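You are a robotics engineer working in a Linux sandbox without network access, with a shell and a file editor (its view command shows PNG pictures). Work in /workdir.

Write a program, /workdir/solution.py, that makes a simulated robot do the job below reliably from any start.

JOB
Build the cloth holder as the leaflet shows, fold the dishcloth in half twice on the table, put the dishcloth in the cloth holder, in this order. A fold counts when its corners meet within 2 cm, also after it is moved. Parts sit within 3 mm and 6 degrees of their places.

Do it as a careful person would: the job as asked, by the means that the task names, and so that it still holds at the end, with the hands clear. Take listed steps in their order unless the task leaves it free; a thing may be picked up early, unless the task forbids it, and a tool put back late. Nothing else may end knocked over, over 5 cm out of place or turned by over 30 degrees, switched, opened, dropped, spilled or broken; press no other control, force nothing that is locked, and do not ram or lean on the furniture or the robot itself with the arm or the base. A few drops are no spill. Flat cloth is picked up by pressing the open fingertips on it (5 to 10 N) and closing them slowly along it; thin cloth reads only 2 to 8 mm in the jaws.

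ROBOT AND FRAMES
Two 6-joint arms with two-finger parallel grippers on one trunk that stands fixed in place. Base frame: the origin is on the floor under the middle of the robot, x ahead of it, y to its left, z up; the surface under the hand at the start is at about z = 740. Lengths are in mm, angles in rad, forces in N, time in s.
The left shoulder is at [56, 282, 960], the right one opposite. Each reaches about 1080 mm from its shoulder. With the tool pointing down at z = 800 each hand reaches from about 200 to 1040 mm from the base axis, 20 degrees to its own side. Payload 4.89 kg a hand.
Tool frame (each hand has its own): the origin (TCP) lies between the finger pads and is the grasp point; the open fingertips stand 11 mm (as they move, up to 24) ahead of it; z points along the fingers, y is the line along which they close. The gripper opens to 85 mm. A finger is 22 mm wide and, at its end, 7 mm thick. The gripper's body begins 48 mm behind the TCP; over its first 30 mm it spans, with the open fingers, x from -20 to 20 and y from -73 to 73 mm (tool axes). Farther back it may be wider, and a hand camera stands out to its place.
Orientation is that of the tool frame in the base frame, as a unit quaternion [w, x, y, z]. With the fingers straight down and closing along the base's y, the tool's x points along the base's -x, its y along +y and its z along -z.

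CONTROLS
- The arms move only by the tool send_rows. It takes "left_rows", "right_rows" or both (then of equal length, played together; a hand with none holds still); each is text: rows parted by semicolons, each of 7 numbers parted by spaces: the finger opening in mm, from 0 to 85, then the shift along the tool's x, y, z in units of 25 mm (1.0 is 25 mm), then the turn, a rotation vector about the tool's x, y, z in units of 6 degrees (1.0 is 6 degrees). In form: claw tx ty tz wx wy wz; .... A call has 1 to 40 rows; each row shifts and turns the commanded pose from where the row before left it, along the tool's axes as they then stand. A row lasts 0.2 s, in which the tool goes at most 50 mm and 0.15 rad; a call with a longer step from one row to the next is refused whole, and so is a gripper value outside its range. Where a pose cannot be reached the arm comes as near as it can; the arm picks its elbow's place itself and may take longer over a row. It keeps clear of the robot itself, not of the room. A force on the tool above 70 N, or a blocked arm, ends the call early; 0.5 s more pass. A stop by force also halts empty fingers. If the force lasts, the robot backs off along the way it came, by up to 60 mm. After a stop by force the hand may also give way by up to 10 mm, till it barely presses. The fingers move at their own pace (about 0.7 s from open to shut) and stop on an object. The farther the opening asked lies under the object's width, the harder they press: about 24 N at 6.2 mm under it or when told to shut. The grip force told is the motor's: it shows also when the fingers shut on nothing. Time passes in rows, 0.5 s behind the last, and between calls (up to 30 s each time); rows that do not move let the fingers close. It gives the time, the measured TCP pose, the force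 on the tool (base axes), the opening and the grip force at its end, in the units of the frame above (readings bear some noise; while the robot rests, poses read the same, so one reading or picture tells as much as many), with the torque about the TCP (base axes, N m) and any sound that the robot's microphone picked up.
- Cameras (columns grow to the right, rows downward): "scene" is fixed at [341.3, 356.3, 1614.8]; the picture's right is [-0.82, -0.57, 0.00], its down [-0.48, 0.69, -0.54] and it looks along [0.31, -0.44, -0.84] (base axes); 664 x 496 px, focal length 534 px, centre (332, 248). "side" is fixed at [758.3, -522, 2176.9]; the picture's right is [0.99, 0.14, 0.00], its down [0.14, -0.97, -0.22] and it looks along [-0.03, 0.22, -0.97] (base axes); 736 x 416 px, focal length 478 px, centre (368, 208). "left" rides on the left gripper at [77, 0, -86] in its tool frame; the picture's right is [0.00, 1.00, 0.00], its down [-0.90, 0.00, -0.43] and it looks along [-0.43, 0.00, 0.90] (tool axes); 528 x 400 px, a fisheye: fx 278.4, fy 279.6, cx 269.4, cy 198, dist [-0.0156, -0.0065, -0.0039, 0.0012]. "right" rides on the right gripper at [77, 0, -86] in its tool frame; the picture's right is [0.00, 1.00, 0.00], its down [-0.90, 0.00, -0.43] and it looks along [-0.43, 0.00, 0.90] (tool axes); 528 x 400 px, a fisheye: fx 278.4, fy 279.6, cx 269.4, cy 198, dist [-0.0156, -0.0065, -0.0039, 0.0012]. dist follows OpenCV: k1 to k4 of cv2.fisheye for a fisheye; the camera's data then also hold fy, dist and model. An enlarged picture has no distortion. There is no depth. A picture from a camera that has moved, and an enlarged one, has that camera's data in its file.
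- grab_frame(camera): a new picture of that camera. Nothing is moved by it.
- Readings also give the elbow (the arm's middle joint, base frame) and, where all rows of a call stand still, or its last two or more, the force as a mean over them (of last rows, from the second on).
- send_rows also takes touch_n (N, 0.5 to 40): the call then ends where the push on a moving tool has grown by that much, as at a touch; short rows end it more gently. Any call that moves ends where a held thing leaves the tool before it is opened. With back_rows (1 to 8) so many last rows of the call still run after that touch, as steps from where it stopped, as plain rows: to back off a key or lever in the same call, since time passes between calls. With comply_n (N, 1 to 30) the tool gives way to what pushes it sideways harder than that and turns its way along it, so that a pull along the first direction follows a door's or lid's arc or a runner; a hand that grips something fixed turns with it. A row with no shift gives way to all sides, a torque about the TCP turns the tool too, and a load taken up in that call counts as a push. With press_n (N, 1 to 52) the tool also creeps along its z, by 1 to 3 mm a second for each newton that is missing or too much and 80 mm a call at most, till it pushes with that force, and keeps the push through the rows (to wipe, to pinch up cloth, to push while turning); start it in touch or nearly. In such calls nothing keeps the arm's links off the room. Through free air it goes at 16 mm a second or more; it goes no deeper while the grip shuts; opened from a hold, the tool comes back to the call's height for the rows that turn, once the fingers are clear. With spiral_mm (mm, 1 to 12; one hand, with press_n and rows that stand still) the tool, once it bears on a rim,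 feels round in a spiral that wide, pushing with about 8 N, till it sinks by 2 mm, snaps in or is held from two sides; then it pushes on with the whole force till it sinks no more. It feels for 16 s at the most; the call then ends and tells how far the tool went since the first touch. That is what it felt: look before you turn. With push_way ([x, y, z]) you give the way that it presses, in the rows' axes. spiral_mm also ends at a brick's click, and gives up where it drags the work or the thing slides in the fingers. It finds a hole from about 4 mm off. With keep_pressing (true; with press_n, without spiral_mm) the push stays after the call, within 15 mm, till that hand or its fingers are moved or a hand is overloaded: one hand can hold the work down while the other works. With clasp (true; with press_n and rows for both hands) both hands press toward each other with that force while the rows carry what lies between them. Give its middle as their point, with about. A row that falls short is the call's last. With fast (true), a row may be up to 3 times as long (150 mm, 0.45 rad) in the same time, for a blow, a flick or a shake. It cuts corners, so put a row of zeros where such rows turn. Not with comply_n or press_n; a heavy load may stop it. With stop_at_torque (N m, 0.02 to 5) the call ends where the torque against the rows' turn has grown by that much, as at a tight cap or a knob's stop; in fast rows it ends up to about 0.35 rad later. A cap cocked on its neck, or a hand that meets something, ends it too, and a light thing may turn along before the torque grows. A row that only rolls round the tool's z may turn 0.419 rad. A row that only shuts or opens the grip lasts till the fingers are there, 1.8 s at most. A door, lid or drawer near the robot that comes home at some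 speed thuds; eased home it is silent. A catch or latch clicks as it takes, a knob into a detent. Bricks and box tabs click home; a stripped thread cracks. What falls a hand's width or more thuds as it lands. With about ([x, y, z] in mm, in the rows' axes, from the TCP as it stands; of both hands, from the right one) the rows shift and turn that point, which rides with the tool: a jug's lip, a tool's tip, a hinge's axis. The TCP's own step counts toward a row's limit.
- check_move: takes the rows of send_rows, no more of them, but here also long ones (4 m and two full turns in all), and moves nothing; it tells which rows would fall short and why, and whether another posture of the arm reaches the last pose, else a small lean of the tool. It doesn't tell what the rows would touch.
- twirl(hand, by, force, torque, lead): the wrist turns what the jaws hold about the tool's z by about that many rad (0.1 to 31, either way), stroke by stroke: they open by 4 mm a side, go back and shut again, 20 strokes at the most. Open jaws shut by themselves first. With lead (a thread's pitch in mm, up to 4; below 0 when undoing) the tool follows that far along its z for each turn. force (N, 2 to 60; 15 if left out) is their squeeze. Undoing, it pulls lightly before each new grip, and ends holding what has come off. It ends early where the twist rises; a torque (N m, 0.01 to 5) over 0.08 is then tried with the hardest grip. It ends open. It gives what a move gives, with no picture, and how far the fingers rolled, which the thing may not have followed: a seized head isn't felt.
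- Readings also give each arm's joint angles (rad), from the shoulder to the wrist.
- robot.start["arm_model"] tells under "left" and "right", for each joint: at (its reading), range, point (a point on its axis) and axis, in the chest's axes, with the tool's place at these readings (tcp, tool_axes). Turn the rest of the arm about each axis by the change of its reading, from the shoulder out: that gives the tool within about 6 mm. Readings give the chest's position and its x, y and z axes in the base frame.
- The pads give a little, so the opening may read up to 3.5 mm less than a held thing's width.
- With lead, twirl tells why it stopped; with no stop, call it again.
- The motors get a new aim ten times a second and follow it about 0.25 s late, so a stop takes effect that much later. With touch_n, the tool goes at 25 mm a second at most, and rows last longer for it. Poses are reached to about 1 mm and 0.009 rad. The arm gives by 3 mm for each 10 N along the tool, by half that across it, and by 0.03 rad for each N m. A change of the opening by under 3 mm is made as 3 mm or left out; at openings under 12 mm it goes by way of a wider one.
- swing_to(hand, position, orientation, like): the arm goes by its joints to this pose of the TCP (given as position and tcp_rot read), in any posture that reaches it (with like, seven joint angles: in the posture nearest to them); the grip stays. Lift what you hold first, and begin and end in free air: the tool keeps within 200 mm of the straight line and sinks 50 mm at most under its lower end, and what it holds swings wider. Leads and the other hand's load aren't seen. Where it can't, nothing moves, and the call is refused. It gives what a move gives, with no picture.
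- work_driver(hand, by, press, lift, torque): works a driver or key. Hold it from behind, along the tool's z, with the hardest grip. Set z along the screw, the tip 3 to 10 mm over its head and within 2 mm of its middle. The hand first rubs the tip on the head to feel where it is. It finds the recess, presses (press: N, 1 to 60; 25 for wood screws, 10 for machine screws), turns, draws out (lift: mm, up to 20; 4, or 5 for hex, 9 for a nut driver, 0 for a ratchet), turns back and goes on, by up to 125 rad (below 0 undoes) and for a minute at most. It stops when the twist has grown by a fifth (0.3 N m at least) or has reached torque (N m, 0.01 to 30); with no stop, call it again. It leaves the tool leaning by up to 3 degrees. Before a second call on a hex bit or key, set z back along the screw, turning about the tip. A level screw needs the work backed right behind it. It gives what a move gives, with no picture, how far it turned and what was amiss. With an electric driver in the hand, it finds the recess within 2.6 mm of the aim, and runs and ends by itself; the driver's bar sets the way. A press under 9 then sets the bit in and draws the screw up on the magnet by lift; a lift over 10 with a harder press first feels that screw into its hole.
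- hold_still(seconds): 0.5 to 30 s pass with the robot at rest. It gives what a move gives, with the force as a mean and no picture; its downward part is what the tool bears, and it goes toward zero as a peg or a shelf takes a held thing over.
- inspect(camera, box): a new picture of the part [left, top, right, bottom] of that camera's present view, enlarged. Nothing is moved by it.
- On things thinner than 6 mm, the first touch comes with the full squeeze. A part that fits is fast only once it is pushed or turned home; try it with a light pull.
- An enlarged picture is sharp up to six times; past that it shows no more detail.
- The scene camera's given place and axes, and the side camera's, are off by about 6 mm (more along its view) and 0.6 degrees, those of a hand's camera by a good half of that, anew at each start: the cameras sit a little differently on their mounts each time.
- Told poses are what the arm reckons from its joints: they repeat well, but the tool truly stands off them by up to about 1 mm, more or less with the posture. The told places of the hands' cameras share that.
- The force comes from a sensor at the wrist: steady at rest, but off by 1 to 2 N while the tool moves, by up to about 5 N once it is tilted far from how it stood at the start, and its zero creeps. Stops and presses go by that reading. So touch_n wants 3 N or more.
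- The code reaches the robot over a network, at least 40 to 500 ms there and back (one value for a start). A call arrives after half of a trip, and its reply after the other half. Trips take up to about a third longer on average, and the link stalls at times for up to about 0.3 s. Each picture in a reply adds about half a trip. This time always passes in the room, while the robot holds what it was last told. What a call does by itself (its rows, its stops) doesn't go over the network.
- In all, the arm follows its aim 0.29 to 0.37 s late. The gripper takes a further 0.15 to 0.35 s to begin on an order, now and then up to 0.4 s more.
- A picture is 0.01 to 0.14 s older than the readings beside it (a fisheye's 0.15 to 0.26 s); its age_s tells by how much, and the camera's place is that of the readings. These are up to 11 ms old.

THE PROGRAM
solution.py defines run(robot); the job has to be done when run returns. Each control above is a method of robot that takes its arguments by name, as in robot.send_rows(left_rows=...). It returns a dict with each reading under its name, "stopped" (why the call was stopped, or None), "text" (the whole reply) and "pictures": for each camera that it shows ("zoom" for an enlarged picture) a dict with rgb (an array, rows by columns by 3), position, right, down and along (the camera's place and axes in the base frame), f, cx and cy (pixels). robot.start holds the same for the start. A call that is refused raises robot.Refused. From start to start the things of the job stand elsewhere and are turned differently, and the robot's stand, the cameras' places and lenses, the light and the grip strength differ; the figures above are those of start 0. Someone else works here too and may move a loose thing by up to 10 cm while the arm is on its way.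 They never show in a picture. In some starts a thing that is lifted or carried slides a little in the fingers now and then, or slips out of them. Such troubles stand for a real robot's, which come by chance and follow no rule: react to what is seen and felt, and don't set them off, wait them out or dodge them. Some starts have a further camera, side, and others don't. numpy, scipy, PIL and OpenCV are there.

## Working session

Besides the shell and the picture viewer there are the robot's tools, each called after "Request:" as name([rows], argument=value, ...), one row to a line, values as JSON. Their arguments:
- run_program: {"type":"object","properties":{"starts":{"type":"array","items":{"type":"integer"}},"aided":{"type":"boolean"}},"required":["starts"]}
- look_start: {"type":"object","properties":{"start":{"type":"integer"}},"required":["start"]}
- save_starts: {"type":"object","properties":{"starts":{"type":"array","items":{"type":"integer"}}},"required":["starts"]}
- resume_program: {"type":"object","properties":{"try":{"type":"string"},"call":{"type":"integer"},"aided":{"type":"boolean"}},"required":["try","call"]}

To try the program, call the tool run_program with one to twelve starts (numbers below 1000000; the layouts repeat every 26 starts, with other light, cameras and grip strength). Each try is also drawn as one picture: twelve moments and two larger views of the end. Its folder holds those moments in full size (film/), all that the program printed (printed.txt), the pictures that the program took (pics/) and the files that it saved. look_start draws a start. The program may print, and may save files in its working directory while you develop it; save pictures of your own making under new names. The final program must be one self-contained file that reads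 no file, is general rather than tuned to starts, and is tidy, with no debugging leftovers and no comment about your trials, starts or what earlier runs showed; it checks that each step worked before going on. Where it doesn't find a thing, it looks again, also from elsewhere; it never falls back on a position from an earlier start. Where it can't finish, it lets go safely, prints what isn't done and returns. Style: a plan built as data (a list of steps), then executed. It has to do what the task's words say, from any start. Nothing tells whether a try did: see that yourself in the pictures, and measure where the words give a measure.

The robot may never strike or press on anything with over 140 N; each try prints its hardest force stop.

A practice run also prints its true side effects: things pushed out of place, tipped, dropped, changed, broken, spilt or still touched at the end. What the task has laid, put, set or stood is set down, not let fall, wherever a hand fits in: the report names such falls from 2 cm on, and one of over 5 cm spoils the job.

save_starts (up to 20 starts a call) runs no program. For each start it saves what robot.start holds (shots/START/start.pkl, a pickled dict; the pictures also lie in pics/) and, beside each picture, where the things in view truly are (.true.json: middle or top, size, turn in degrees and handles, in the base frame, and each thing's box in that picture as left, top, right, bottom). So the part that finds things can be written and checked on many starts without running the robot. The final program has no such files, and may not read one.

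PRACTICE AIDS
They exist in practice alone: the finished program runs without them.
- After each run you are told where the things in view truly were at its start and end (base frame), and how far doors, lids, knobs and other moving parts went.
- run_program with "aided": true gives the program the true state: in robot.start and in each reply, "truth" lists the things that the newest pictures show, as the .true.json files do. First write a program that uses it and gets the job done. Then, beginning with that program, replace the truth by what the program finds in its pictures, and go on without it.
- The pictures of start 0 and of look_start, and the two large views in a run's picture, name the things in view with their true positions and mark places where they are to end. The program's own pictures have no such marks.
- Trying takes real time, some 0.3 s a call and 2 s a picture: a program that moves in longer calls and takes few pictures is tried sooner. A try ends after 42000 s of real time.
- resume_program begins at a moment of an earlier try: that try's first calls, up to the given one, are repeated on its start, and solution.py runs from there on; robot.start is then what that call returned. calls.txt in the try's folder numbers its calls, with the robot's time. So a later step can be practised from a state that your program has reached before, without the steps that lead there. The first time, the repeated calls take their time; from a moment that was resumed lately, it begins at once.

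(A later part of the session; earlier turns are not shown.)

Request:
run_program(starts=[1012,1013,1014,1015,1016,1017,1018,1019,1020,1021,1022,1023], aided=true)

```text
start 1012: the program ran to its end; ended at 761 s after 330 calls; force stops 0; side effects: none; picture: runs/067_start1012/film.png
truly, at the start (base frame, mm): cloth holder middle [776.0, 119.0, 754.0], turned -91.0 degrees; corner post middle [590.0, -413.0, 784.0], turned -87.0 degrees; corner post middle [650.0, -410.0, 784.0], turned -87.0 degrees; corner post middle [710.0, -407.0, 784.0], turned -87.0 degrees; corner post middle [770.0, -404.0, 784.0], turned -87.0 degrees; holder rail middle [602.0, -600.0, 757.0], turned -68.0 degrees; holder rail middle [686.0, -523.0, 757.0], turned -87.0 degrees; holder rail middle [683.0, -468.0, 757.0], turned -87.0 degrees; dishcloth middle [706.0, -181.0, 743.0], its own corners [[551.0, -23.0, 743.0], [548.0, -325.0, 745.0], [852.0, -333.0, 743.0], [854.0, -31.0, 743.0]], 100% lying open; table top [895.0, -190.0, 740.0], turned 90.0 degrees; cloth holder top [776.0, 119.0, 754.0], turned -91.0 degrees; rail board middle [684.0, -493.0, 750.0], turned -87.0 degrees
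truly, at the end (base frame, mm): cloth holder middle [654.0, 136.0, 754.0], turned -87.0 degrees; corner post middle [753.0, 244.0, 788.0], turned -84.0 degrees; corner post middle [546.0, 235.0, 788.0], turned -88.0 degrees; corner post middle [763.0, 36.0, 788.0], turned -86.0 degrees; corner post middle [555.0, 27.0, 788.0], turned -87.0 degrees; holder rail middle [758.0, 140.0, 815.0], turned -177.0 degrees; holder rail middle [658.0, 32.0, 801.0], turned -88.0 degrees; holder rail middle [649.0, 239.0, 801.0], turned -87.0 degrees; dishcloth middle [657.0, 126.0, 772.0], its own corners [[586.0, 68.0, 757.0], [581.0, 69.0, 774.0], [573.0, 69.0, 765.0], [578.0, 66.0, 761.0]], 25% lying open; table top [895.0, -190.0, 740.0], turned 90.0 degrees; cloth holder top [654.0, 136.0, 754.0], turned -87.0 degrees; rail board middle [684.0, -493.0, 750.0], turned -87.0 degrees
wall 1640

start 1013: the program ran to its end; ended at 798 s after 342 calls; force stops 0; side effects: none; picture: runs/067_start1013/film.png
truly, at the start (base frame, mm): cloth holder middle [747.0, 172.0, 754.0], turned -84.0 degrees; corner post middle [655.0, -355.0, 784.0], turned -90.0 degrees; corner post middle [715.0, -355.0, 784.0], turned -90.0 degrees; corner post middle [775.0, -355.0, 784.0], turned -90.0 degrees; corner post middle [835.0, -355.0, 784.0], turned -90.0 degrees; holder rail middle [745.0, -606.0, 752.0], turned 116.0 degrees; holder rail middle [745.0, -470.0, 757.0], turned -90.0 degrees; holder rail middle [745.0, -415.0, 757.0], turned -90.0 degrees; dishcloth middle [756.0, -131.0, 743.0], its own corners [[601.0, 28.0, 743.0], [598.0, -274.0, 745.0], [902.0, -283.0, 743.0], [904.0, 19.0, 743.0]], 100% lying open; table top [945.0, -140.0, 740.0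], turned 90.0 degrees; cloth holder top [747.0, 172.0, 754.0], turned -84.0 degrees; rail board middle [745.0, -440.0, 750.0], turned -90.0 degrees
truly, at the end (base frame, mm): cloth holder middle [705.0, 194.0, 754.0], turned -88.0 degrees; corner post middle [805.0, 301.0, 788.0], turned -91.0 degrees; corner post middle [597.0, 294.0, 788.0], turned -90.0 degrees; corner post middle [813.0, 94.0, 788.0], turned -90.0 degrees; corner post middle [605.0, 86.0, 788.0], turned -90.0 degrees; holder rail middle [809.0, 197.0, 815.0], turned 2.0 degrees; holder rail middle [709.0, 90.0, 801.0], turned -88.0 degrees; holder rail middle [702.0, 297.0, 801.0], turned -88.0 degrees; dishcloth middle [704.0, 186.0, 772.0], its own corners [[627.0, 134.0, 757.0], [631.0, 128.0, 774.0], [619.0, 127.0, 766.0], [619.0, 131.0, 762.0]], 25% lying open; table top [945.0, -140.0, 740.0], turned 90.0 degrees; cloth holder top [705.0, 194.0, 754.0], turned -88.0 degrees
put on the back rail: the rail was moved
wall 1569

start 1014: the program ran to its end; ended at 832 s after 340 calls; force stops 0; side effects: none; picture: runs/067_start1014/film.png
truly, at the start (base frame, mm): cloth holder middle [757.0, 80.0, 754.0], turned -110.0 degrees; corner post middle [640.0, -364.0, 784.0], turned -89.0 degrees; corner post middle [700.0, -363.0, 784.0], turned -89.0 degrees; corner post middle [760.0, -362.0, 784.0], turned -89.0 degrees; corner post middle [820.0, -361.0, 784.0], turned -89.0 degrees; holder rail middle [685.0, -599.0, 754.0], turned 52.0 degrees; holder rail middle [732.0, -478.0, 757.0], turned -89.0 degrees; holder rail middle [731.0, -423.0, 757.0], turned -89.0 degrees; dishcloth middle [756.0, -130.0, 748.0], its own corners [[605.0, 18.0, 783.0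], [600.0, -272.0, 745.0], [903.0, -280.0, 743.0], [896.0, 17.0, 743.0]], 99% lying open; table top [945.0, -140.0, 740.0], turned 90.0 degrees; cloth holder top [757.0, 80.0, 754.0], turned -110.0 degrees; rail board middle [731.0, -448.0, 750.0], turned -89.0 degrees
truly, at the end (base frame, mm): cloth holder middle [706.0, 184.0, 754.0], turned -88.0 degrees; corner post middle [806.0, 292.0, 788.0], turned -89.0 degrees; corner post middle [598.0, 285.0, 788.0], turned -88.0 degrees; corner post middle [813.0, 84.0, 788.0], turned -88.0 degrees; corner post middle [606.0, 76.0, 788.0], turned -89.0 degrees; holder rail middle [810.0, 188.0, 815.0], turned 2.0 degrees; holder rail middle [709.0, 80.0, 801.0], turned -88.0 degrees; holder rail middle [702.0, 288.0, 801.0], turned -88.0 degrees; dishcloth middle [708.0, 178.0, 771.0], its own corners [[631.0, 124.0, 757.0], [634.0, 115.0, 773.0], [623.0, 119.0, 767.0], [626.0, 125.0, 762.0]], 26% lying open; table top [945.0, -140.0, 740.0], turned 90.0 degrees; cloth holder top [706.0, 184.0, 754.0], turned -88.0 degrees; rail board middle [732.0, -448.0, 750.0], turned -89.0 degrees
wall 1690

start 1015: the program ran to its end; ended at 762 s after 335 calls; force stops 0; side effects: none; picture: runs/067_start1015/film.png
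truly, at the start (base frame, mm): cloth holder middle [753.0, 256.0, 754.0], turned -85.0 degrees; corner post middle [588.0, -252.0, 784.0], turned -92.0 degrees; corner post middle [648.0, -254.0, 784.0], turned -92.0 degrees; corner post middle [708.0, -256.0, 784.0], turned -92.0 degrees; corner post middle [768.0, -258.0, 784.0], turned -92.0 degrees; holder rail middle [672.0, -425.0, 757.0], turned -92.0 degrees; holder rail middle [674.0, -370.0, 757.0], turned -92.0 degrees; holder rail middle [676.0, -315.0, 757.0], turned -92.0 degrees; dishcloth middle [706.0, -31.0, 743.0], its own corners [[551.0, 127.0, 743.0], [548.0, -175.0, 745.0], [852.0, -183.0, 743.0], [854.0, 119.0, 743.0]], 100% lying open; table top [895.0, -40.0, 740.0], turned 90.0 degrees; cloth holder top [753.0, 256.0, 754.0], turned -85.0 degrees; rail board middle [675.0, -340.0, 750.0], turned -92.0 degrees; cloth holder leaflet middle [1005.0, -75.0, 873.0], turned -90.0 degrees
truly, at the end (base frame, mm): cloth holder middle [653.0, 295.0, 754.0], turned -88.0 degrees; corner post middle [754.0, 402.0, 788.0], turned -92.0 degrees; corner post middle [546.0, 396.0, 788.0], turned -92.0 degrees; corner post middle [760.0, 195.0, 788.0], turned -93.0 degrees; corner post middle [552.0, 187.0, 788.0], turned -92.0 degrees; holder rail middle [756.0, 298.0, 815.0], turned -178.0 degrees; holder rail middle [656.0, 191.0, 801.0], turned -88.0 degrees; holder rail middle [650.0, 399.0, 801.0], turned -88.0 degrees; dishcloth middle [657.0, 287.0, 773.0], its own corners [[587.0, 225.0, 757.0], [581.0, 228.0, 773.0], [574.0, 228.0, 766.0], [578.0, 228.0, 761.0]], 24% lying open; table top [895.0, -40.0, 740.0], turned 90.0 degrees; cloth holder top [653.0, 295.0, 754.0], turned -88.0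 degrees; red t-shirt middle [795.0, 667.0, 742.0], its own corners (two of the hem, then the upper outer ends) [[629.0, 436.0, 742.0], [959.0, 434.0, 742.0], [1047.0, 781.0, 743.0], [543.0, 781.0, 743.0]], the middle of its top edge [795.0, 869.0, 742.0], 100% lying open
wall 1638

start 1016: the program ran to its end; ended at 774 s after 320 calls; force stops 0; side effects: none; picture: runs/067_start1016/film.png
truly, at the start (base frame, mm): cloth holder middle [641.0, 167.0, 754.0], turned -88.0 degrees; corner post middle [505.0, -355.0, 784.0], turned -90.0 degrees; corner post middle [565.0, -355.0, 784.0], turned -90.0 degrees; corner post middle [625.0, -355.0, 784.0], turned -90.0 degrees; corner post middle [685.0, -355.0, 784.0], turned -90.0 degrees; holder rail middle [576.0, -589.0, 747.0], turned 81.0 degrees; holder rail middle [595.0, -470.0, 757.0], turned -90.0 degrees; holder rail middle [595.0, -415.0, 757.0], turned -90.0 degrees; dishcloth middle [606.0, -131.0, 743.0], its own corners [[451.0, 27.0, 743.0], [448.0, -275.0, 745.0], [752.0, -283.0, 743.0], [754.0, 19.0, 743.0]], 100% lying open; table top [795.0, -140.0, 740.0], turned 90.0 degrees; cloth holder top [641.0, 167.0, 754.0], turned -88.0 degrees; rail board middle [595.0, -440.0, 750.0], turned -90.0 degrees; cloth holder leaflet middle [924.0, -45.0, 873.0], turned -79.0 degrees; red t-shirt middle [695.0, 566.0, 742.0], its own corners (two of the hem, then the upper outer ends) [[528.0, 335.0, 742.0], [861.0, 335.0, 742.0], [947.0, 681.0, 743.0], [443.0, 681.0, 743.0]], the middle of its top edge [695.0, 769.0, 742.0], 100% lying open
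truly, at the end (base frame, mm): cloth holder middle [612.0, 182.0, 754.0], turned -90.0 degrees; corner post middle [717.0, 285.0, 788.0], turned -90.0 degrees; corner post middle [509.0, 287.0, 788.0], turned -90.0 degrees; corner post middle [716.0, 77.0, 788.0], turned -90.0 degrees; corner post middle [507.0, 79.0, 788.0], turned -90.0 degrees; holder rail middle [716.0, 182.0, 815.0], turned 0.0 degrees; holder rail middle [611.0, 78.0, 801.0], turned -90.0 degrees; holder rail middle [613.0, 286.0, 801.0], turned -90.0 degrees; dishcloth middle [612.0, 174.0, 772.0], its own corners [[531.0, 126.0, 757.0], [536.0, 119.0, 773.0], [523.0, 120.0, 766.0], [530.0, 125.0, 762.0]], 24% lying open; table top [795.0, -140.0, 740.0], turned 90.0 degrees; cloth holder top [612.0, 182.0, 754.0], turned -90.0 degrees; red t-shirt middle [695.0, 566.0, 742.0], its own corners (two of the hem, then the upper outer ends) [[528.0, 335.0, 742.0], [861.0, 335.0, 742.0], [947.0, 681.0, 743.0], [443.0, 681.0, 743.0]], the middle of its top edge [695.0, 769.0, 742.0], 100% lying open; rail board middle [595.0, -440.0, 750.0], turned -90.0 degrees
put on the right rail: a move was stopped in row 8 (right hand): the held thing left the tool; the commanded pose is now the measured one
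put on the right rail: a move was stopped in row 8 (right hand): the held thing left the tool; the commanded pose is now the measured one
wall 1418

start 1017: the program ran to its end; ended at 610 s after 281 calls; force stops 0; side effects: none; picture: runs/067_start1017/film.png
truly, at the start (base frame, mm): cloth holder middle [562.0, 319.0, 754.0], turned -105.0 degrees; corner post middle [482.0, -218.0, 784.0], turned -88.0 degrees; corner post middle [542.0, -216.0, 784.0], turned -88.0 degrees; corner post middle [602.0, -213.0, 784.0], turned -88.0 degrees; corner post middle [661.0, -211.0, 784.0], turned -88.0 degrees; holder rail middle [578.0, -384.0, 757.0], turned -88.0 degrees; holder rail middle [576.0, -329.0, 757.0], turned -88.0 degrees; holder rail middle [570.0, -259.0, 757.0], turned 86.0 degrees; dishcloth middle [606.0, 19.0, 743.0], its own corners [[451.0, 177.0, 743.0], [448.0, -125.0, 745.0], [752.0, -133.0, 743.0], [754.0, 169.0, 743.0]], 100% lying open; table top [795.0, 10.0, 740.0], turned 90.0 degrees; cloth holder top [562.0, 319.0, 754.0], turned -105.0 degrees; rail board middle [575.0, -299.0, 750.0], turned -88.0 degrees; red t-shirt middle [695.0, 716.0, 742.0], its own corners (two of the hem, then the upper outer ends) [[528.0, 485.0, 742.0], [861.0, 485.0, 742.0], [947.0, 831.0, 743.0], [443.0, 831.0, 743.0]], the middle of its top edge [695.0, 919.0, 742.0], 100% lying open
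truly, at the end (base frame, mm): cloth holder middle [603.0, 341.0, 754.0], turned -92.0 degrees; corner post middle [502.0, 448.0, 788.0], turned -87.0 degrees; corner post middle [710.0, 442.0, 788.0], turned -88.0 degrees; corner post middle [704.0, 234.0, 788.0], turned -87.0 degrees; corner post middle [496.0, 240.0, 788.0], turned -88.0 degrees; holder rail middle [707.0, 338.0, 815.0], turned 178.0 degrees; holder rail middle [600.0, 237.0, 801.0], turned -92.0 degrees; holder rail middle [606.0, 445.0, 801.0], turned 88.0 degrees; dishcloth middle [599.0, 337.0, 770.0], its own corners [[518.0, 286.0, 757.0], [523.0, 280.0, 774.0], [510.0, 282.0, 768.0], [513.0, 285.0, 763.0]], 26% lying open; table top [795.0, 10.0, 740.0], turned 90.0 degrees; cloth holder top [603.0, 341.0, 754.0], turned -92.0 degrees; red t-shirt middle [695.0, 716.0, 742.0], its own corners (two of the hem, then the upper outer ends) [[528.0, 485.0, 742.0], [861.0, 485.0, 742.0], [947.0, 831.0, 743.0], [443.0, 831.0, 743.0]], the middle of its top edge [695.0, 919.0, 742.0], 100% lying open
put on the right rail: the rail was not gripped
wall 1361

start 1018: the program ran to its end; ended at 740 s after 312 calls; force stops 0; side effects: none; picture: runs/067_start1018/film.png
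truly, at the start (base frame, mm): cloth holder middle [653.0, 244.0, 754.0], turned -92.0 degrees; corner post middle [505.0, -255.0, 784.0], turned -90.0 degrees; corner post middle [565.0, -255.0, 784.0], turned -90.0 degrees; corner post middle [625.0, -255.0, 784.0], turned -90.0 degrees; corner post middle [685.0, -255.0, 784.0], turned -90.0 degrees; holder rail middle [598.0, -509.0, 747.0], turned 73.0 degrees; holder rail middle [595.0, -370.0, 757.0], turned -90.0 degrees; holder rail middle [538.0, -298.0, 757.0], turned 91.0 degrees; dishcloth middle [606.0, -31.0, 743.0], its own corners [[451.0, 127.0, 743.0], [448.0, -175.0, 745.0], [752.0, -183.0, 743.0], [754.0, 119.0, 745.0]], 100% lying open; table top [795.0, -40.0, 740.0], turned 90.0 degrees; cloth holder top [653.0, 244.0, 754.0], turned -92.0 degrees; rail board middle [595.0, -340.0, 750.0], turned -90.0 degrees
truly, at the end (base frame, mm): cloth holder middle [612.0, 291.0, 754.0], turned -88.0 degrees; corner post middle [712.0, 399.0, 788.0], turned -90.0 degrees; corner post middle [504.0, 390.0, 788.0], turned -90.0 degrees; corner post middle [720.0, 191.0, 788.0], turned -90.0 degrees; corner post middle [512.0, 183.0, 788.0], turned -89.0 degrees; holder rail middle [716.0, 295.0, 815.0], turned 2.0 degrees; holder rail middle [616.0, 187.0, 801.0], turned -88.0 degrees; holder rail middle [608.0, 394.0, 801.0], turned 92.0 degrees; dishcloth middle [616.0, 284.0, 771.0], its own corners [[546.0, 219.0, 757.0], [542.0, 222.0, 774.0], [532.0, 221.0, 766.0], [538.0, 220.0, 762.0]], 26% lying open; table top [795.0, -40.0, 740.0], turned 90.0 degrees; cloth holder top [612.0, 291.0, 754.0], turned -88.0 degrees; red t-shirt middle [695.0, 666.0, 742.0], its own corners (two of the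 hem, then the upper outer ends) [[528.0, 435.0, 742.0], [861.0, 435.0, 742.0], [947.0, 781.0, 743.0], [443.0, 781.0, 743.0]], the middle of its top edge [695.0, 869.0, 742.0], 100% lying open; rail board middle [595.0, -340.0, 750.0], turned -90.0 degrees
wall 1533

start 1019: the program ran to its end; ended at 1069 s after 524 calls; force stops 0; side effects: holder post1 on the floor; picture: runs/067_start1019/film.png
truly, at the start (base frame, mm): cloth holder middle [629.0, 216.0, 754.0], turned -74.0 degrees; corner post middle [555.0, -305.0, 784.0], turned -90.0 degrees; corner post middle [615.0, -305.0, 784.0], turned -90.0 degrees; corner post middle [675.0, -305.0, 784.0], turned -90.0 degrees; corner post middle [735.0, -305.0, 784.0], turned -90.0 degrees; holder rail middle [588.0, -518.0, 755.0], turned 59.0 degrees; holder rail middle [645.0, -420.0, 757.0], turned -90.0 degrees; holder rail middle [645.0, -365.0, 757.0], turned -90.0 degrees; dishcloth middle [655.0, -81.0, 743.0], its own corners [[497.0, 74.0, 743.0], [499.0, -225.0, 745.0], [802.0, -232.0, 743.0], [800.0, 70.0, 743.0]], 100% lying open; table top [845.0, -90.0, 740.0], turned 90.0 degrees; cloth holder top [629.0, 216.0, 754.0], turned -74.0 degrees; rail board middle [645.0, -390.0, 750.0], turned -90.0 degrees; red t-shirt middle [745.0, 616.0, 742.0], its own corners (two of the hem, then the upper outer ends) [[578.0, 385.0, 742.0], [911.0, 385.0, 742.0], [997.0, 731.0, 743.0], [493.0, 731.0, 743.0]], the middle of its top edge [745.0, 819.0, 742.0], 100% lying open
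truly, at the end (base frame, mm): cloth holder middle [611.0, 240.0, 754.0], turned -88.0 degrees; corner post middle [711.0, 348.0, 788.0], turned -90.0 degrees; corner post middle [258.0, 400.0, 7.0], turned 90.0 degrees; corner post middle [503.0, 340.0, 788.0], turned -82.0 degrees; corner post middle [719.0, 140.0, 788.0], turned -90.0 degrees; holder rail middle [588.0, -518.0, 755.0], turned 59.0 degrees; holder rail middle [645.0, -420.0, 757.0], turned -90.0 degrees; holder rail middle [645.0, -365.0, 757.0], turned -90.0 degrees; dishcloth middle [654.0, -80.0, 743.0], its own corners [[498.0, 74.0, 743.0], [499.0, -225.0, 745.0], [802.0, -230.0, 743.0], [797.0, 72.0, 743.0]], 100% lying open; table top [845.0, -90.0, 740.0], turned 90.0 degrees; cloth holder top [611.0, 240.0, 754.0], turned -88.0 degrees; rail board middle [645.0, -390.0, 750.0], turned -90.0 degrees; cloth holder leaflet middle [1021.0, -52.0, 873.0], turned -85.0 degrees
set the front left post: a move was stopped in row 2 (left hand): the held thing left the tool; the commanded pose is now the measured one
set the front right post: the post is no longer where it was seen
set the front right post: the post is no longer where it was seen
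set the front right post: no loose post was found
set the front right post: the post is no longer where it was seen
set the front right post: the post is no longer where it was seen
set the front right post: the post is no longer where it was seen
set the front right post: the post is no longer where it was seen
set the front right post: no loose post was found
set the front right post: the post is no longer where it was seen
set the front right post: the post is no longer where it was seen
Not done: set the front right post; put on the left rail; put on the right rail; put on the back rail; fold the dishcloth in half; turn its end to the front; fold it in half again; turn its corners to the front right; lay it into the holder; take the hands clear
wall 1255

start 1020: the program ran to its end; ended at 1555 s after 680 calls; force stops 0; side effects: none; picture: runs/067_start1020/film.png
truly, at the start (base frame, mm): cloth holder middle [657.0, 115.0, 754.0], turned -79.0 degrees; corner post middle [530.0, -304.0, 784.0], turned -91.0 degrees; corner post middle [590.0, -304.0, 784.0], turned -91.0 degrees; corner post middle [650.0, -305.0, 784.0], turned -91.0 degrees; corner post middle [710.0, -306.0, 784.0], turned -91.0 degrees; holder rail middle [559.0, -481.0, 757.0], turned 84.0 degrees; holder rail middle [618.0, -420.0, 757.0], turned -91.0 degrees; holder rail middle [619.0, -365.0, 757.0], turned -91.0 degrees; dishcloth middle [656.0, -80.0, 749.0], its own corners [[505.0, 72.0, 743.0], [497.0, -220.0, 745.0], [801.0, -231.0, 743.0], [803.0, 63.0, 770.0]], 100% lying open; table top [845.0, -90.0, 740.0], turned 90.0 degrees; cloth holder top [657.0, 115.0, 754.0], turned -79.0 degrees; rail board middle [619.0, -390.0, 750.0], turned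 -91.0 degrees
truly, at the end (base frame, mm): cloth holder middle [610.0, 232.0, 754.0], turned -92.0 degrees; corner post middle [717.0, 334.0, 788.0], turned -91.0 degrees; corner post middle [509.0, 339.0, 788.0], turned -91.0 degrees; corner post middle [711.0, 126.0, 788.0], turned -90.0 degrees; corner post middle [504.0, 131.0, 788.0], turned -90.0 degrees; holder rail middle [714.0, 230.0, 815.0], turned -1.0 degrees; holder rail middle [608.0, 129.0, 801.0], turned -92.0 degrees; holder rail middle [613.0, 336.0, 801.0], turned -91.0 degrees; dishcloth middle [596.0, -111.0, 746.0], its own corners [[424.0, 1.0, 744.0], [445.0, -215.0, 745.0], [740.0, -259.0, 743.0], [722.0, 43.0, 743.0]], 89% lying open; table top [845.0, -90.0, 740.0], turned 90.0 degrees; cloth holder top [610.0, 232.0, 754.0], turned -92.0 degrees; rail board middle [619.0, -390.0, 750.0], turned -91.0 degrees; red t-shirt middle [745.0, 616.0, 742.0], its own corners (two of the hem, then the upper outer ends) [[578.0, 385.0, 742.0], [911.0, 385.0, 742.0], [997.0, 731.0, 743.0], [493.0, 731.0, 743.0]], the middle of its top edge [745.0, 819.0, 742.0], 100% lying open
fold the dishcloth in half: the dishcloth does not come to lie smooth in its place
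fold the dishcloth in half: the dishcloth does not come to lie smooth in its place
fold the dishcloth in half: the dishcloth does not come to lie smooth in its place
fold the dishcloth in half: the dishcloth does not come to lie smooth in its place
fold the dishcloth in half: the dishcloth does not come to lie smooth in its place
fold the dishcloth in half: the dishcloth does not come to lie smooth in its place
fold the dishcloth in half: the dishcloth does not come to lie smooth in its place
fold the dishcloth in half: the dishcloth does not come to lie smooth in its place
fold the dishcloth in half: the dishcloth does not come to lie smooth in its place
fold the dishcloth in half: the dishcloth does not come to lie smooth in its place
Not done: fold the dishcloth in half; turn its end to the front; fold it in half again; turn its corners to the front right; lay it into the holder; take the hands clear
wall 2819

start 1021: the program ran to its end; ended at 795 s after 337 calls; force stops 0; side effects: none; picture: runs/067_start1021/film.png
truly, at the start (base frame, mm): cloth holder middle [769.0, 314.0, 755.0], turned -68.0 degrees; corner post middle [663.0, -203.0, 784.0], turned -93.0 degrees; corner post middle [723.0, -206.0, 784.0], turned -93.0 degrees; corner post middle [783.0, -209.0, 784.0], turned -93.0 degrees; corner post middle [843.0, -211.0, 784.0], turned -93.0 degrees; holder rail middle [720.0, -462.0, 753.0], turned -152.0 degrees; holder rail middle [747.0, -322.0, 757.0], turned -93.0 degrees; holder rail middle [731.0, -247.0, 757.0], turned -98.0 degrees; dishcloth middle [755.0, 19.0, 743.0], its own corners [[601.0, 178.0, 743.0], [598.0, -124.0, 745.0], [902.0, -133.0, 743.0], [902.0, 170.0, 743.0]], 100% lying open; table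 top [945.0, 10.0, 740.0], turned 90.0 degrees; cloth holder top [769.0, 314.0, 755.0], turned -68.0 degrees; rail board middle [749.0, -292.0, 750.0], turned -93.0 degrees
truly, at the end (base frame, mm): cloth holder middle [704.0, 336.0, 754.0], turned -88.0 degrees; corner post middle [805.0, 443.0, 788.0], turned -93.0 degrees; corner post middle [597.0, 437.0, 788.0], turned -94.0 degrees; corner post middle [811.0, 235.0, 788.0], turned -93.0 degrees; corner post middle [603.0, 228.0, 788.0], turned -93.0 degrees; holder rail middle [808.0, 339.0, 815.0], turned -178.0 degrees; holder rail middle [707.0, 232.0, 801.0], turned -88.0 degrees; holder rail middle [701.0, 440.0, 801.0], turned -88.0 degrees; dishcloth middle [704.0, 330.0, 771.0], its own corners [[627.0, 276.0, 757.0], [630.0, 271.0, 773.0], [619.0, 274.0, 766.0], [618.0, 280.0, 762.0]], 24% lying open; table top [945.0, 10.0, 740.0], turned 90.0 degrees; cloth holder top [704.0, 336.0, 754.0], turned -88.0 degrees
turn its end to the front: a move was stopped in row 3 (right hand): the held thing left the tool; the commanded pose is now the measured one
wall 1661

start 1022: the program ran to its end; ended at 746 s after 306 calls; force stops 0; side effects: none; picture: runs/067_start1022/film.png
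truly, at the start (base frame, mm): cloth holder middle [639.0, 201.0, 754.0], turned -94.0 degrees; corner post middle [544.0, -308.0, 784.0], turned -91.0 degrees; corner post middle [604.0, -309.0, 784.0], turned -91.0 degrees; corner post middle [664.0, -310.0, 784.0], turned -91.0 degrees; corner post middle [724.0, -310.0, 784.0], turned -91.0 degrees; holder rail middle [559.0, -545.0, 754.0], turned 41.0 degrees; holder rail middle [632.0, -424.0, 757.0], turned -91.0 degrees; holder rail middle [633.0, -369.0, 757.0], turned -91.0 degrees; dishcloth middle [656.0, -81.0, 743.0], its own corners [[501.0, 77.0, 743.0], [498.0, -225.0, 745.0], [802.0, -233.0, 743.0], [804.0, 69.0, 743.0]], 100% lying open; table top [845.0, -90.0, 740.0], turned 90.0 degrees; cloth holder top [639.0, 201.0, 754.0], turned -94.0 degrees; rail board middle [632.0, -394.0, 750.0], turned -91.0 degrees
truly, at the end (base frame, mm): cloth holder middle [616.0, 240.0, 754.0], turned -88.0 degrees; corner post middle [717.0, 347.0, 788.0], turned -91.0 degrees; corner post middle [509.0, 341.0, 788.0], turned -90.0 degrees; corner post middle [723.0, 139.0, 788.0], turned -92.0 degrees; corner post middle [516.0, 133.0, 788.0], turned -91.0 degrees; holder rail middle [720.0, 243.0, 815.0], turned 2.0 degrees; holder rail middle [619.0, 136.0, 801.0], turned -88.0 degrees; holder rail middle [613.0, 344.0, 801.0], turned -88.0 degrees; dishcloth middle [617.0, 231.0, 770.0], its own corners [[547.0, 163.0, 757.0], [541.0, 173.0, 774.0], [531.0, 169.0, 764.0], [541.0, 164.0, 762.0]], 26% lying open; table top [845.0, -90.0, 740.0], turned 90.0 degrees; cloth holder top [616.0, 240.0, 754.0], turned -88.0 degrees; red t-shirt middle [745.0, 616.0, 742.0], its own corners (two of the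 hem, then the upper outer ends) [[578.0, 385.0, 742.0], [911.0, 385.0, 742.0], [997.0, 731.0, 743.0], [493.0, 731.0, 743.0]], the middle of its top edge [745.0, 819.0, 742.0], 100% lying open; rail board middle [632.0, -394.0, 750.0], turned -91.0 degrees
wall 1455

start 1023: the program ran to its end; ended at 764 s after 344 calls; force stops 0; side effects: none; picture: runs/067_start1023/film.png
truly, at the start (base frame, mm): cloth holder middle [759.0, 161.0, 754.0], turned -79.0 degrees; corner post middle [655.0, -355.0, 784.0], turned -90.0 degrees; corner post middle [715.0, -355.0, 784.0], turned -90.0 degrees; corner post middle [775.0, -355.0, 784.0], turned -90.0 degrees; corner post middle [835.0, -355.0, 784.0], turned -90.0 degrees; holder rail middle [742.0, -558.0, 757.0], turned -113.0 degrees; holder rail middle [745.0, -470.0, 757.0], turned -90.0 degrees; holder rail middle [668.0, -405.0, 757.0], turned 89.0 degrees; dishcloth middle [756.0, -131.0, 743.0], its own corners [[601.0, 27.0, 743.0], [598.0, -275.0, 745.0], [902.0, -283.0, 743.0], [904.0, 19.0, 743.0]], 100% lying open; table top [945.0, -140.0, 740.0], turned 90.0 degrees; cloth holder top [759.0, 161.0, 754.0], turned -79.0 degrees; rail board middle [745.0, -440.0, 750.0], turned -90.0 degrees
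truly, at the end (base frame, mm): cloth holder middle [699.0, 192.0, 754.0], turned -89.0 degrees; corner post middle [801.0, 298.0, 788.0], turned -92.0 degrees; corner post middle [593.0, 293.0, 788.0], turned -90.0 degrees; corner post middle [805.0, 90.0, 788.0], turned -90.0 degrees; corner post middle [597.0, 85.0, 788.0], turned -90.0 degrees; holder rail middle [803.0, 194.0, 815.0], turned -179.0 degrees; holder rail middle [701.0, 88.0, 801.0], turned -89.0 degrees; holder rail middle [697.0, 295.0, 801.0], turned 91.0 degrees; dishcloth middle [704.0, 180.0, 772.0], its own corners [[634.0, 121.0, 757.0], [628.0, 125.0, 774.0], [618.0, 121.0, 766.0], [624.0, 121.0, 761.0]], 25% lying open; table top [945.0, -140.0, 740.0], turned 90.0 degrees; cloth holder top [699.0, 192.0, 754.0], turned -89.0 degrees
wall 1583
```

```bash
cd /workdir; ls; ls dev dev/src; wc -l dev/src/*; ls runs | tail -20
```

```text
dev
pics
runs
shots
solution.py
start0
view
dev:
bl.py
c_bench_rock.bak
cal.pkl
cl.py
colstat.py
drop.py
e1.py
e10.py
e11.py
e12.py
e13.py
e14.py
e15.py
e16.py
e2.py
e3.py
e4.py
e5.py
e6.py
e7.py
e8.py
e9.py
ed.py
f10.py
f11.py
f2.py
f3.py
f4.py
f5.py
f6.py
f7.py
f8.py
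f9.py
fast.py
fs.py
geo.py
hk.py
hook.py
lay.py
lg.py
mk.sh
nobuild.py
nocloth.py
rdrop.py
res.py
rg.py
rl.py
rtip.py
sheet.py
shim.py
show.py
sm.py
src
src_057
src_pinch2
src_sideD
t1.py
t10.py
t2.py
t3.py
t4.py
t5.py
t6.py
t7.py
t8.py
t9.py
tap.py
tile.py
truths.py
v.py
x14.py
xc.py
xd.py
xe.py
xf.py
xlib.py

dev/src:
a_core.py
b_vision.py
c_bench.py
d_build.py
e_cloth.py
z_plan.py
  282 dev/src/a_core.py
  409 dev/src/b_vision.py
  214 dev/src/c_bench.py
  341 dev/src/d_build.py
  188 dev/src/e_cloth.py
   64 dev/src/z_plan.py
 1498 total
062_start1011
063_start1003
063_start1004
063_start1008
063_start1011
064_start1000
065_start1004
066_start1004
067_start1012
067_start1013
067_start1014
067_start1015
067_start1016
067_start1017
067_start1018
067_start1019
067_start1020
067_start1021
067_start1022
067_start1023
```

```bash
cd /workdir/dev; cat src/e_cloth.py
```

```text
# ---------------------------------------------------------------- the dishcloth

FOLDED_SIDES = {1: (299, 154, 308, 156), 2: (142, 155, 149, 149)}       # of the top layer, by the number of folds
SIDE_PLAY = {1: (14, 12, 14, 12), 2: (20, 20, 20, 13)}      # beyond this, corners miss each other by over 2 cm
LAYING_WAY = ((60, 190), (60, 135), (40, 103), (-10, 65), (-47, 28), (-50, 15))     # fingertips: depth, height


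def holds_cloth(arms, hand):
    return arms.claw[hand] == 0 and arms.width(hand) > 2.6


def stroke(bench, hand, spot, yaw, end, end_yaw, opening):
    """Presses the fingertips lightly on the cloth and draws it along."""
    arms = bench.arms
    arms.travel(hand, spot + 45 * UP, pointing_down(yaw), claw=opening)
    if not arms.lower(hand, at_height(spot, TABLE + 10)):
        raise Trouble('the fingers did not come down on the dishcloth')
    arms.grip([hand], [opening] * 3, press_n=4)
    arms.play(arms.tracks({hand: [(at_height(end, arms.position(hand)[2]), pointing_down(end_yaw))]}, 8), press_n=4)


def smooth_cloth(bench):
    """Strokes outward the corner of the open cloth that has drawn in the most."""
    cloth = bench.cloth
    square = cloth.middle + np.array([(x, y, 0) for x, y in Sheet.ORDER]) @ turn(-cloth.yaw * UP) * CLOTH_SIDE / 2
    corner, place = max(zip(cloth.corners, square), key=lambda pair: (pair[1] - pair[0]) @ (pair[1] - cloth.middle))
    outward = unit(place - cloth.middle)
    pull = place - corner + 20 * unit(place - corner) + 8 * outward
    spot = corner - 30 * outward
    stroke(bench, bench.nearer_hand(spot), spot, 0, spot + pull, 0, 20)


def cloth_lane(bench):
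    """The y of the cloth's place beside the holder."""
    return bench.base.position[1] - BASE_HALF - FOLDING_ROOM - CLOTH_SIDE / (2, 2, 3)[bench.folds]


def slide_cloth(bench, least, most, aside=(-10, 30)):
    """Draws the cloth smooth and square beside the holder, until it stands so far over the table's edge."""
    for _ in range(7):
        locate_cloth(bench)
        cloth = bench.cloth
        near = cloth.corners[:2].mean(axis=0)
        goal = np.array([bench.edge - least - 4, np.clip(near[1], *np.add(aside, cloth_lane(bench))), near[2]])
        if not least < bench.edge - near[0] < most or abs(goal[1] - near[1]) > 12 or abs(cloth.yaw) > 0.07:
            inset, yaw = ((45, 0), (150, np.pi / 2), (70, 0))[bench.folds]
            stroke(bench, 'right', near + inset * heading(cloth.yaw), yaw + cloth.yaw, goal + (inset, 0, 0), yaw, 70)
            cloth.middle += goal - near
        elif not bench.folds and cloth.sides.min() < CLOTH_SIDE - 9:
            smooth_cloth(bench)
        else:
            return
    raise Trouble('the dishcloth does not come to lie smooth in its place')


def turn_cloth(bench, open_side):
    """Turns the folded cloth on the table by quarter turns until its open side faces a bearing."""
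    for _ in range(4):
        cloth = bench.cloth
        quarters = np.round(wrap(open_side - cloth.open_side + cloth.yaw) / (np.pi / 2))
        if quarters == 0:
            return
        yaw, end_yaw = (0, np.pi / 2) if quarters > 0 else (np.pi / 2, 0)
        end = np.array([bench.edge + CLOTH_SIDE / 2 / bench.folds, cloth_lane(bench), cloth.middle[2]])
        stroke(bench, 'right', cloth.middle, yaw + cloth.yaw, end, end_yaw, 80)
        cloth.middle = end
        locate_cloth(bench)
    raise Trouble('the dishcloth does not turn')


def pinch(bench, spots, yaw, opening=46):
    """Presses open fingertips on the cloth and closes them along it; a hand leans where it could not reach."""
    arms, ways = bench.arms, {}
    for hand, spot in spots.items():
        leans = sorted(np.arange(-0.5, 0.51, 0.05), key=abs)
        poses = [by_tips(at_height(spot, TABLE + 30), pointing_down(yaw, lean, yaw), opening) for lean in leans]
        ways[hand] = arms.way_over(hand, *max(poses, key=lambda pose: min(arms.slack(hand, *pose), -18)))
    arms.follow(ways, claw=opening)
    for hand in spots:
        arms.lower(hand, arms.position(hand) - 35 * UP)
    arms.grip(spots, [opening] * 2 + list(np.linspace(opening, 0, 8)) + [0] * 2, press_n=7)
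    if not all(holds_cloth(arms, hand) for hand in spots):
        raise Trouble('the dishcloth was not pinched')


def take_at_edge(bench, hand, y):
    """Scoops up the cloth where it stands over the table's edge and grips its faces; returns the hand's yaw."""
    arms, yaw = bench.arms, -np.pi / 2 if hand == 'left' else np.pi / 2
    grasp, axes = by_tips(np.array([bench.edge + 10, y, TABLE + 13]), pointing_down(yaw, np.pi / 4))
    arms.travel(hand, grasp + (-21, 0, -15), axes, claw=80, step=25)
    arms.move(hand, grasp + (8, 0, -15), step=10)
    arms.grip([hand], [66])
    arms.move(hand, grasp, step=5)
    arms.grip([hand], [35, 0])
    if not holds_cloth(arms, hand):
        raise Trouble('the dishcloth was not gripped')
    return yaw


def swing_over(bench, ends, end_axes):
    """Swings held cloth over in an arc until the fingertips stand at their ends."""
    arms, arcs = bench.arms, {}
    for hand, end in ends.items():
        position, axes = arms.pose(hand)
        start = position + tip_ahead(0) * axes[:, 2]
        twist = Rotation.from_matrix(axes.T @ end_axes).as_rotvec()
        arcs[hand] = [by_tips(start + (end - start) * (1 - np.cos(a)) / 2 + 85 * np.sin(a) * UP,
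                              axes @ turn(twist * a / np.pi)) for a in np.linspace(0, np.pi, 11)[1:]]
    if not arms.play(arms.tracks(arcs, 15)) or not all(holds_cloth(arms, hand) for hand in ends):
        reached = np.argmin([np.linalg.norm(arms.position(hand) - position) for position, _ in arcs[hand]])
        arms.follow({hand: way[reached::-1] for hand, way in arcs.items()}, step=15)
        raise Trouble('the dishcloth slipped from the fingers')
    bench.folds += 1
    bench.cloth.middle += at_height(end - start, 0) / 4


def check_fold(bench):
    """Corners that miss each other make a side of the top layer longer or shorter."""
    locate_cloth(bench)
    if (np.abs(bench.cloth.sides - FOLDED_SIDES[bench.folds]) > SIDE_PLAY[bench.folds]).any():
        raise Trouble('the corners of the dishcloth do not meet')


def first_fold(bench):
    """Folds the far half of the cloth onto the near half, a corner in each hand, and sweeps the corners flat."""
    if bench.folds == 0:
        slide_cloth(bench, -6, 12, (-10, 0))
        near_left, near_right, far_right, far_left = bench.cloth.corners
        yaw = bench.cloth.yaw
        frame = turn(yaw * UP)
        pinch(bench, {'left': far_left + frame @ (-18, -24, 0), 'right': far_right + frame @ (-18, 24, 0)},
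              yaw + np.pi / 2)
        ends = {'left': near_left + frame @ (50, -22, 17), 'right': near_right + frame @ (72, 42, 17)}
        swing_over(bench, ends, pointing_down(yaw + np.pi / 2, 0.6, yaw))
        bench.arms.grip(HANDS, [15, 30, 30])
        sweeping = pointing_down(yaw + np.pi / 2, 0.35, yaw)
        bench.arms.follow({hand: [by_tips(end + frame @ shift, sweeping) for shift in ((-55, 0, 12), (-58, 0, 60))]
                           for hand, end in ends.items()}, step=10)
    check_fold(bench)


def second_fold(bench):
    """Folds the near end of the halved cloth onto its far end; one finger stays on it as the jaws open."""
    if bench.folds == 1:
        lane = cloth_lane(bench)
        in_reach = any(bench.reaches(hand, (bench.edge + CLOTH_SIDE - 25, lane)) for hand in HANDS)
        slide_cloth(bench, 8, 17, (-10, 10) if in_reach else [np.copysign(65, lane)] * 2)
        near_left, near_right, far_right, far_left = bench.cloth.corners
        twist = 2 * bearing(far_left - near_left)
        end = far_left + turn(twist * UP) @ (-36, -74, 9)
        hand = bench.taker(end)
        axes = pointing_down(take_at_edge(bench, hand, near_left[1] - 76) + twist)
        swing_over(bench, {hand: end}, axes)
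        bench.arms.grip([hand], [15])
        bench.arms.play({hand: [(*by_tips(end + (wider / 2, 0, 0), axes, 15 + wider), 20 + wider)
                                for wider in range(0, 50, 5)]})
    check_fold(bench)


def carry_cloth(bench):
    """Takes the folded cloth beside its corners and lays it into the holder."""
    arms = bench.arms
    slide_cloth(bench, 16, 27)
    locate_base(bench)
    take_at_edge(bench, 'left', bench.cloth.corners[1, 1] + 38)
    grasp, axes = arms.pose('left')
    way = [by_tips(bench.base.at(depth, -27, height), bench.base.axes @ axes) for depth, height in LAYING_WAY]
    arms.follow({'left': [(grasp + (20, 0, 70), axes), (grasp + (90, 0, 215), axes), way[0]]}, step=25)
    arms.follow({'left': way[1:]}, step=15)
    position, axes = arms.pose('left')
    upper = axes[:, 1] * np.sign(axes[2, 1])
    arms.play({'left': [(position + upper * (opening - 10) / 2, axes, opening) for opening in (20, 30, 40, 50, 50)]})
    arms.move('left', arms.position('left') + bench.base.axes @ (-50, 0, 32), step=6)


def stow_cloth(bench):
    """Brings the folded cloth into the holder, and nudges it if it lies against a side."""
    for _ in range(4):
        cloth = find_cloth([locate_base(bench)], bench.base.at(0, 0, 23), 170)
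        if cloth is None or base_gap(bench, cloth.middle) > 0:
            carry_cloth(bench)
        elif base_gap(bench, cloth.corners).max() > -15:
            stroke(bench, 'left', cloth.middle, cloth.yaw, bench.base.position, bench.base.yaw, 50)
        else:
            return
    raise Trouble('the dishcloth does not lie in the holder')
```

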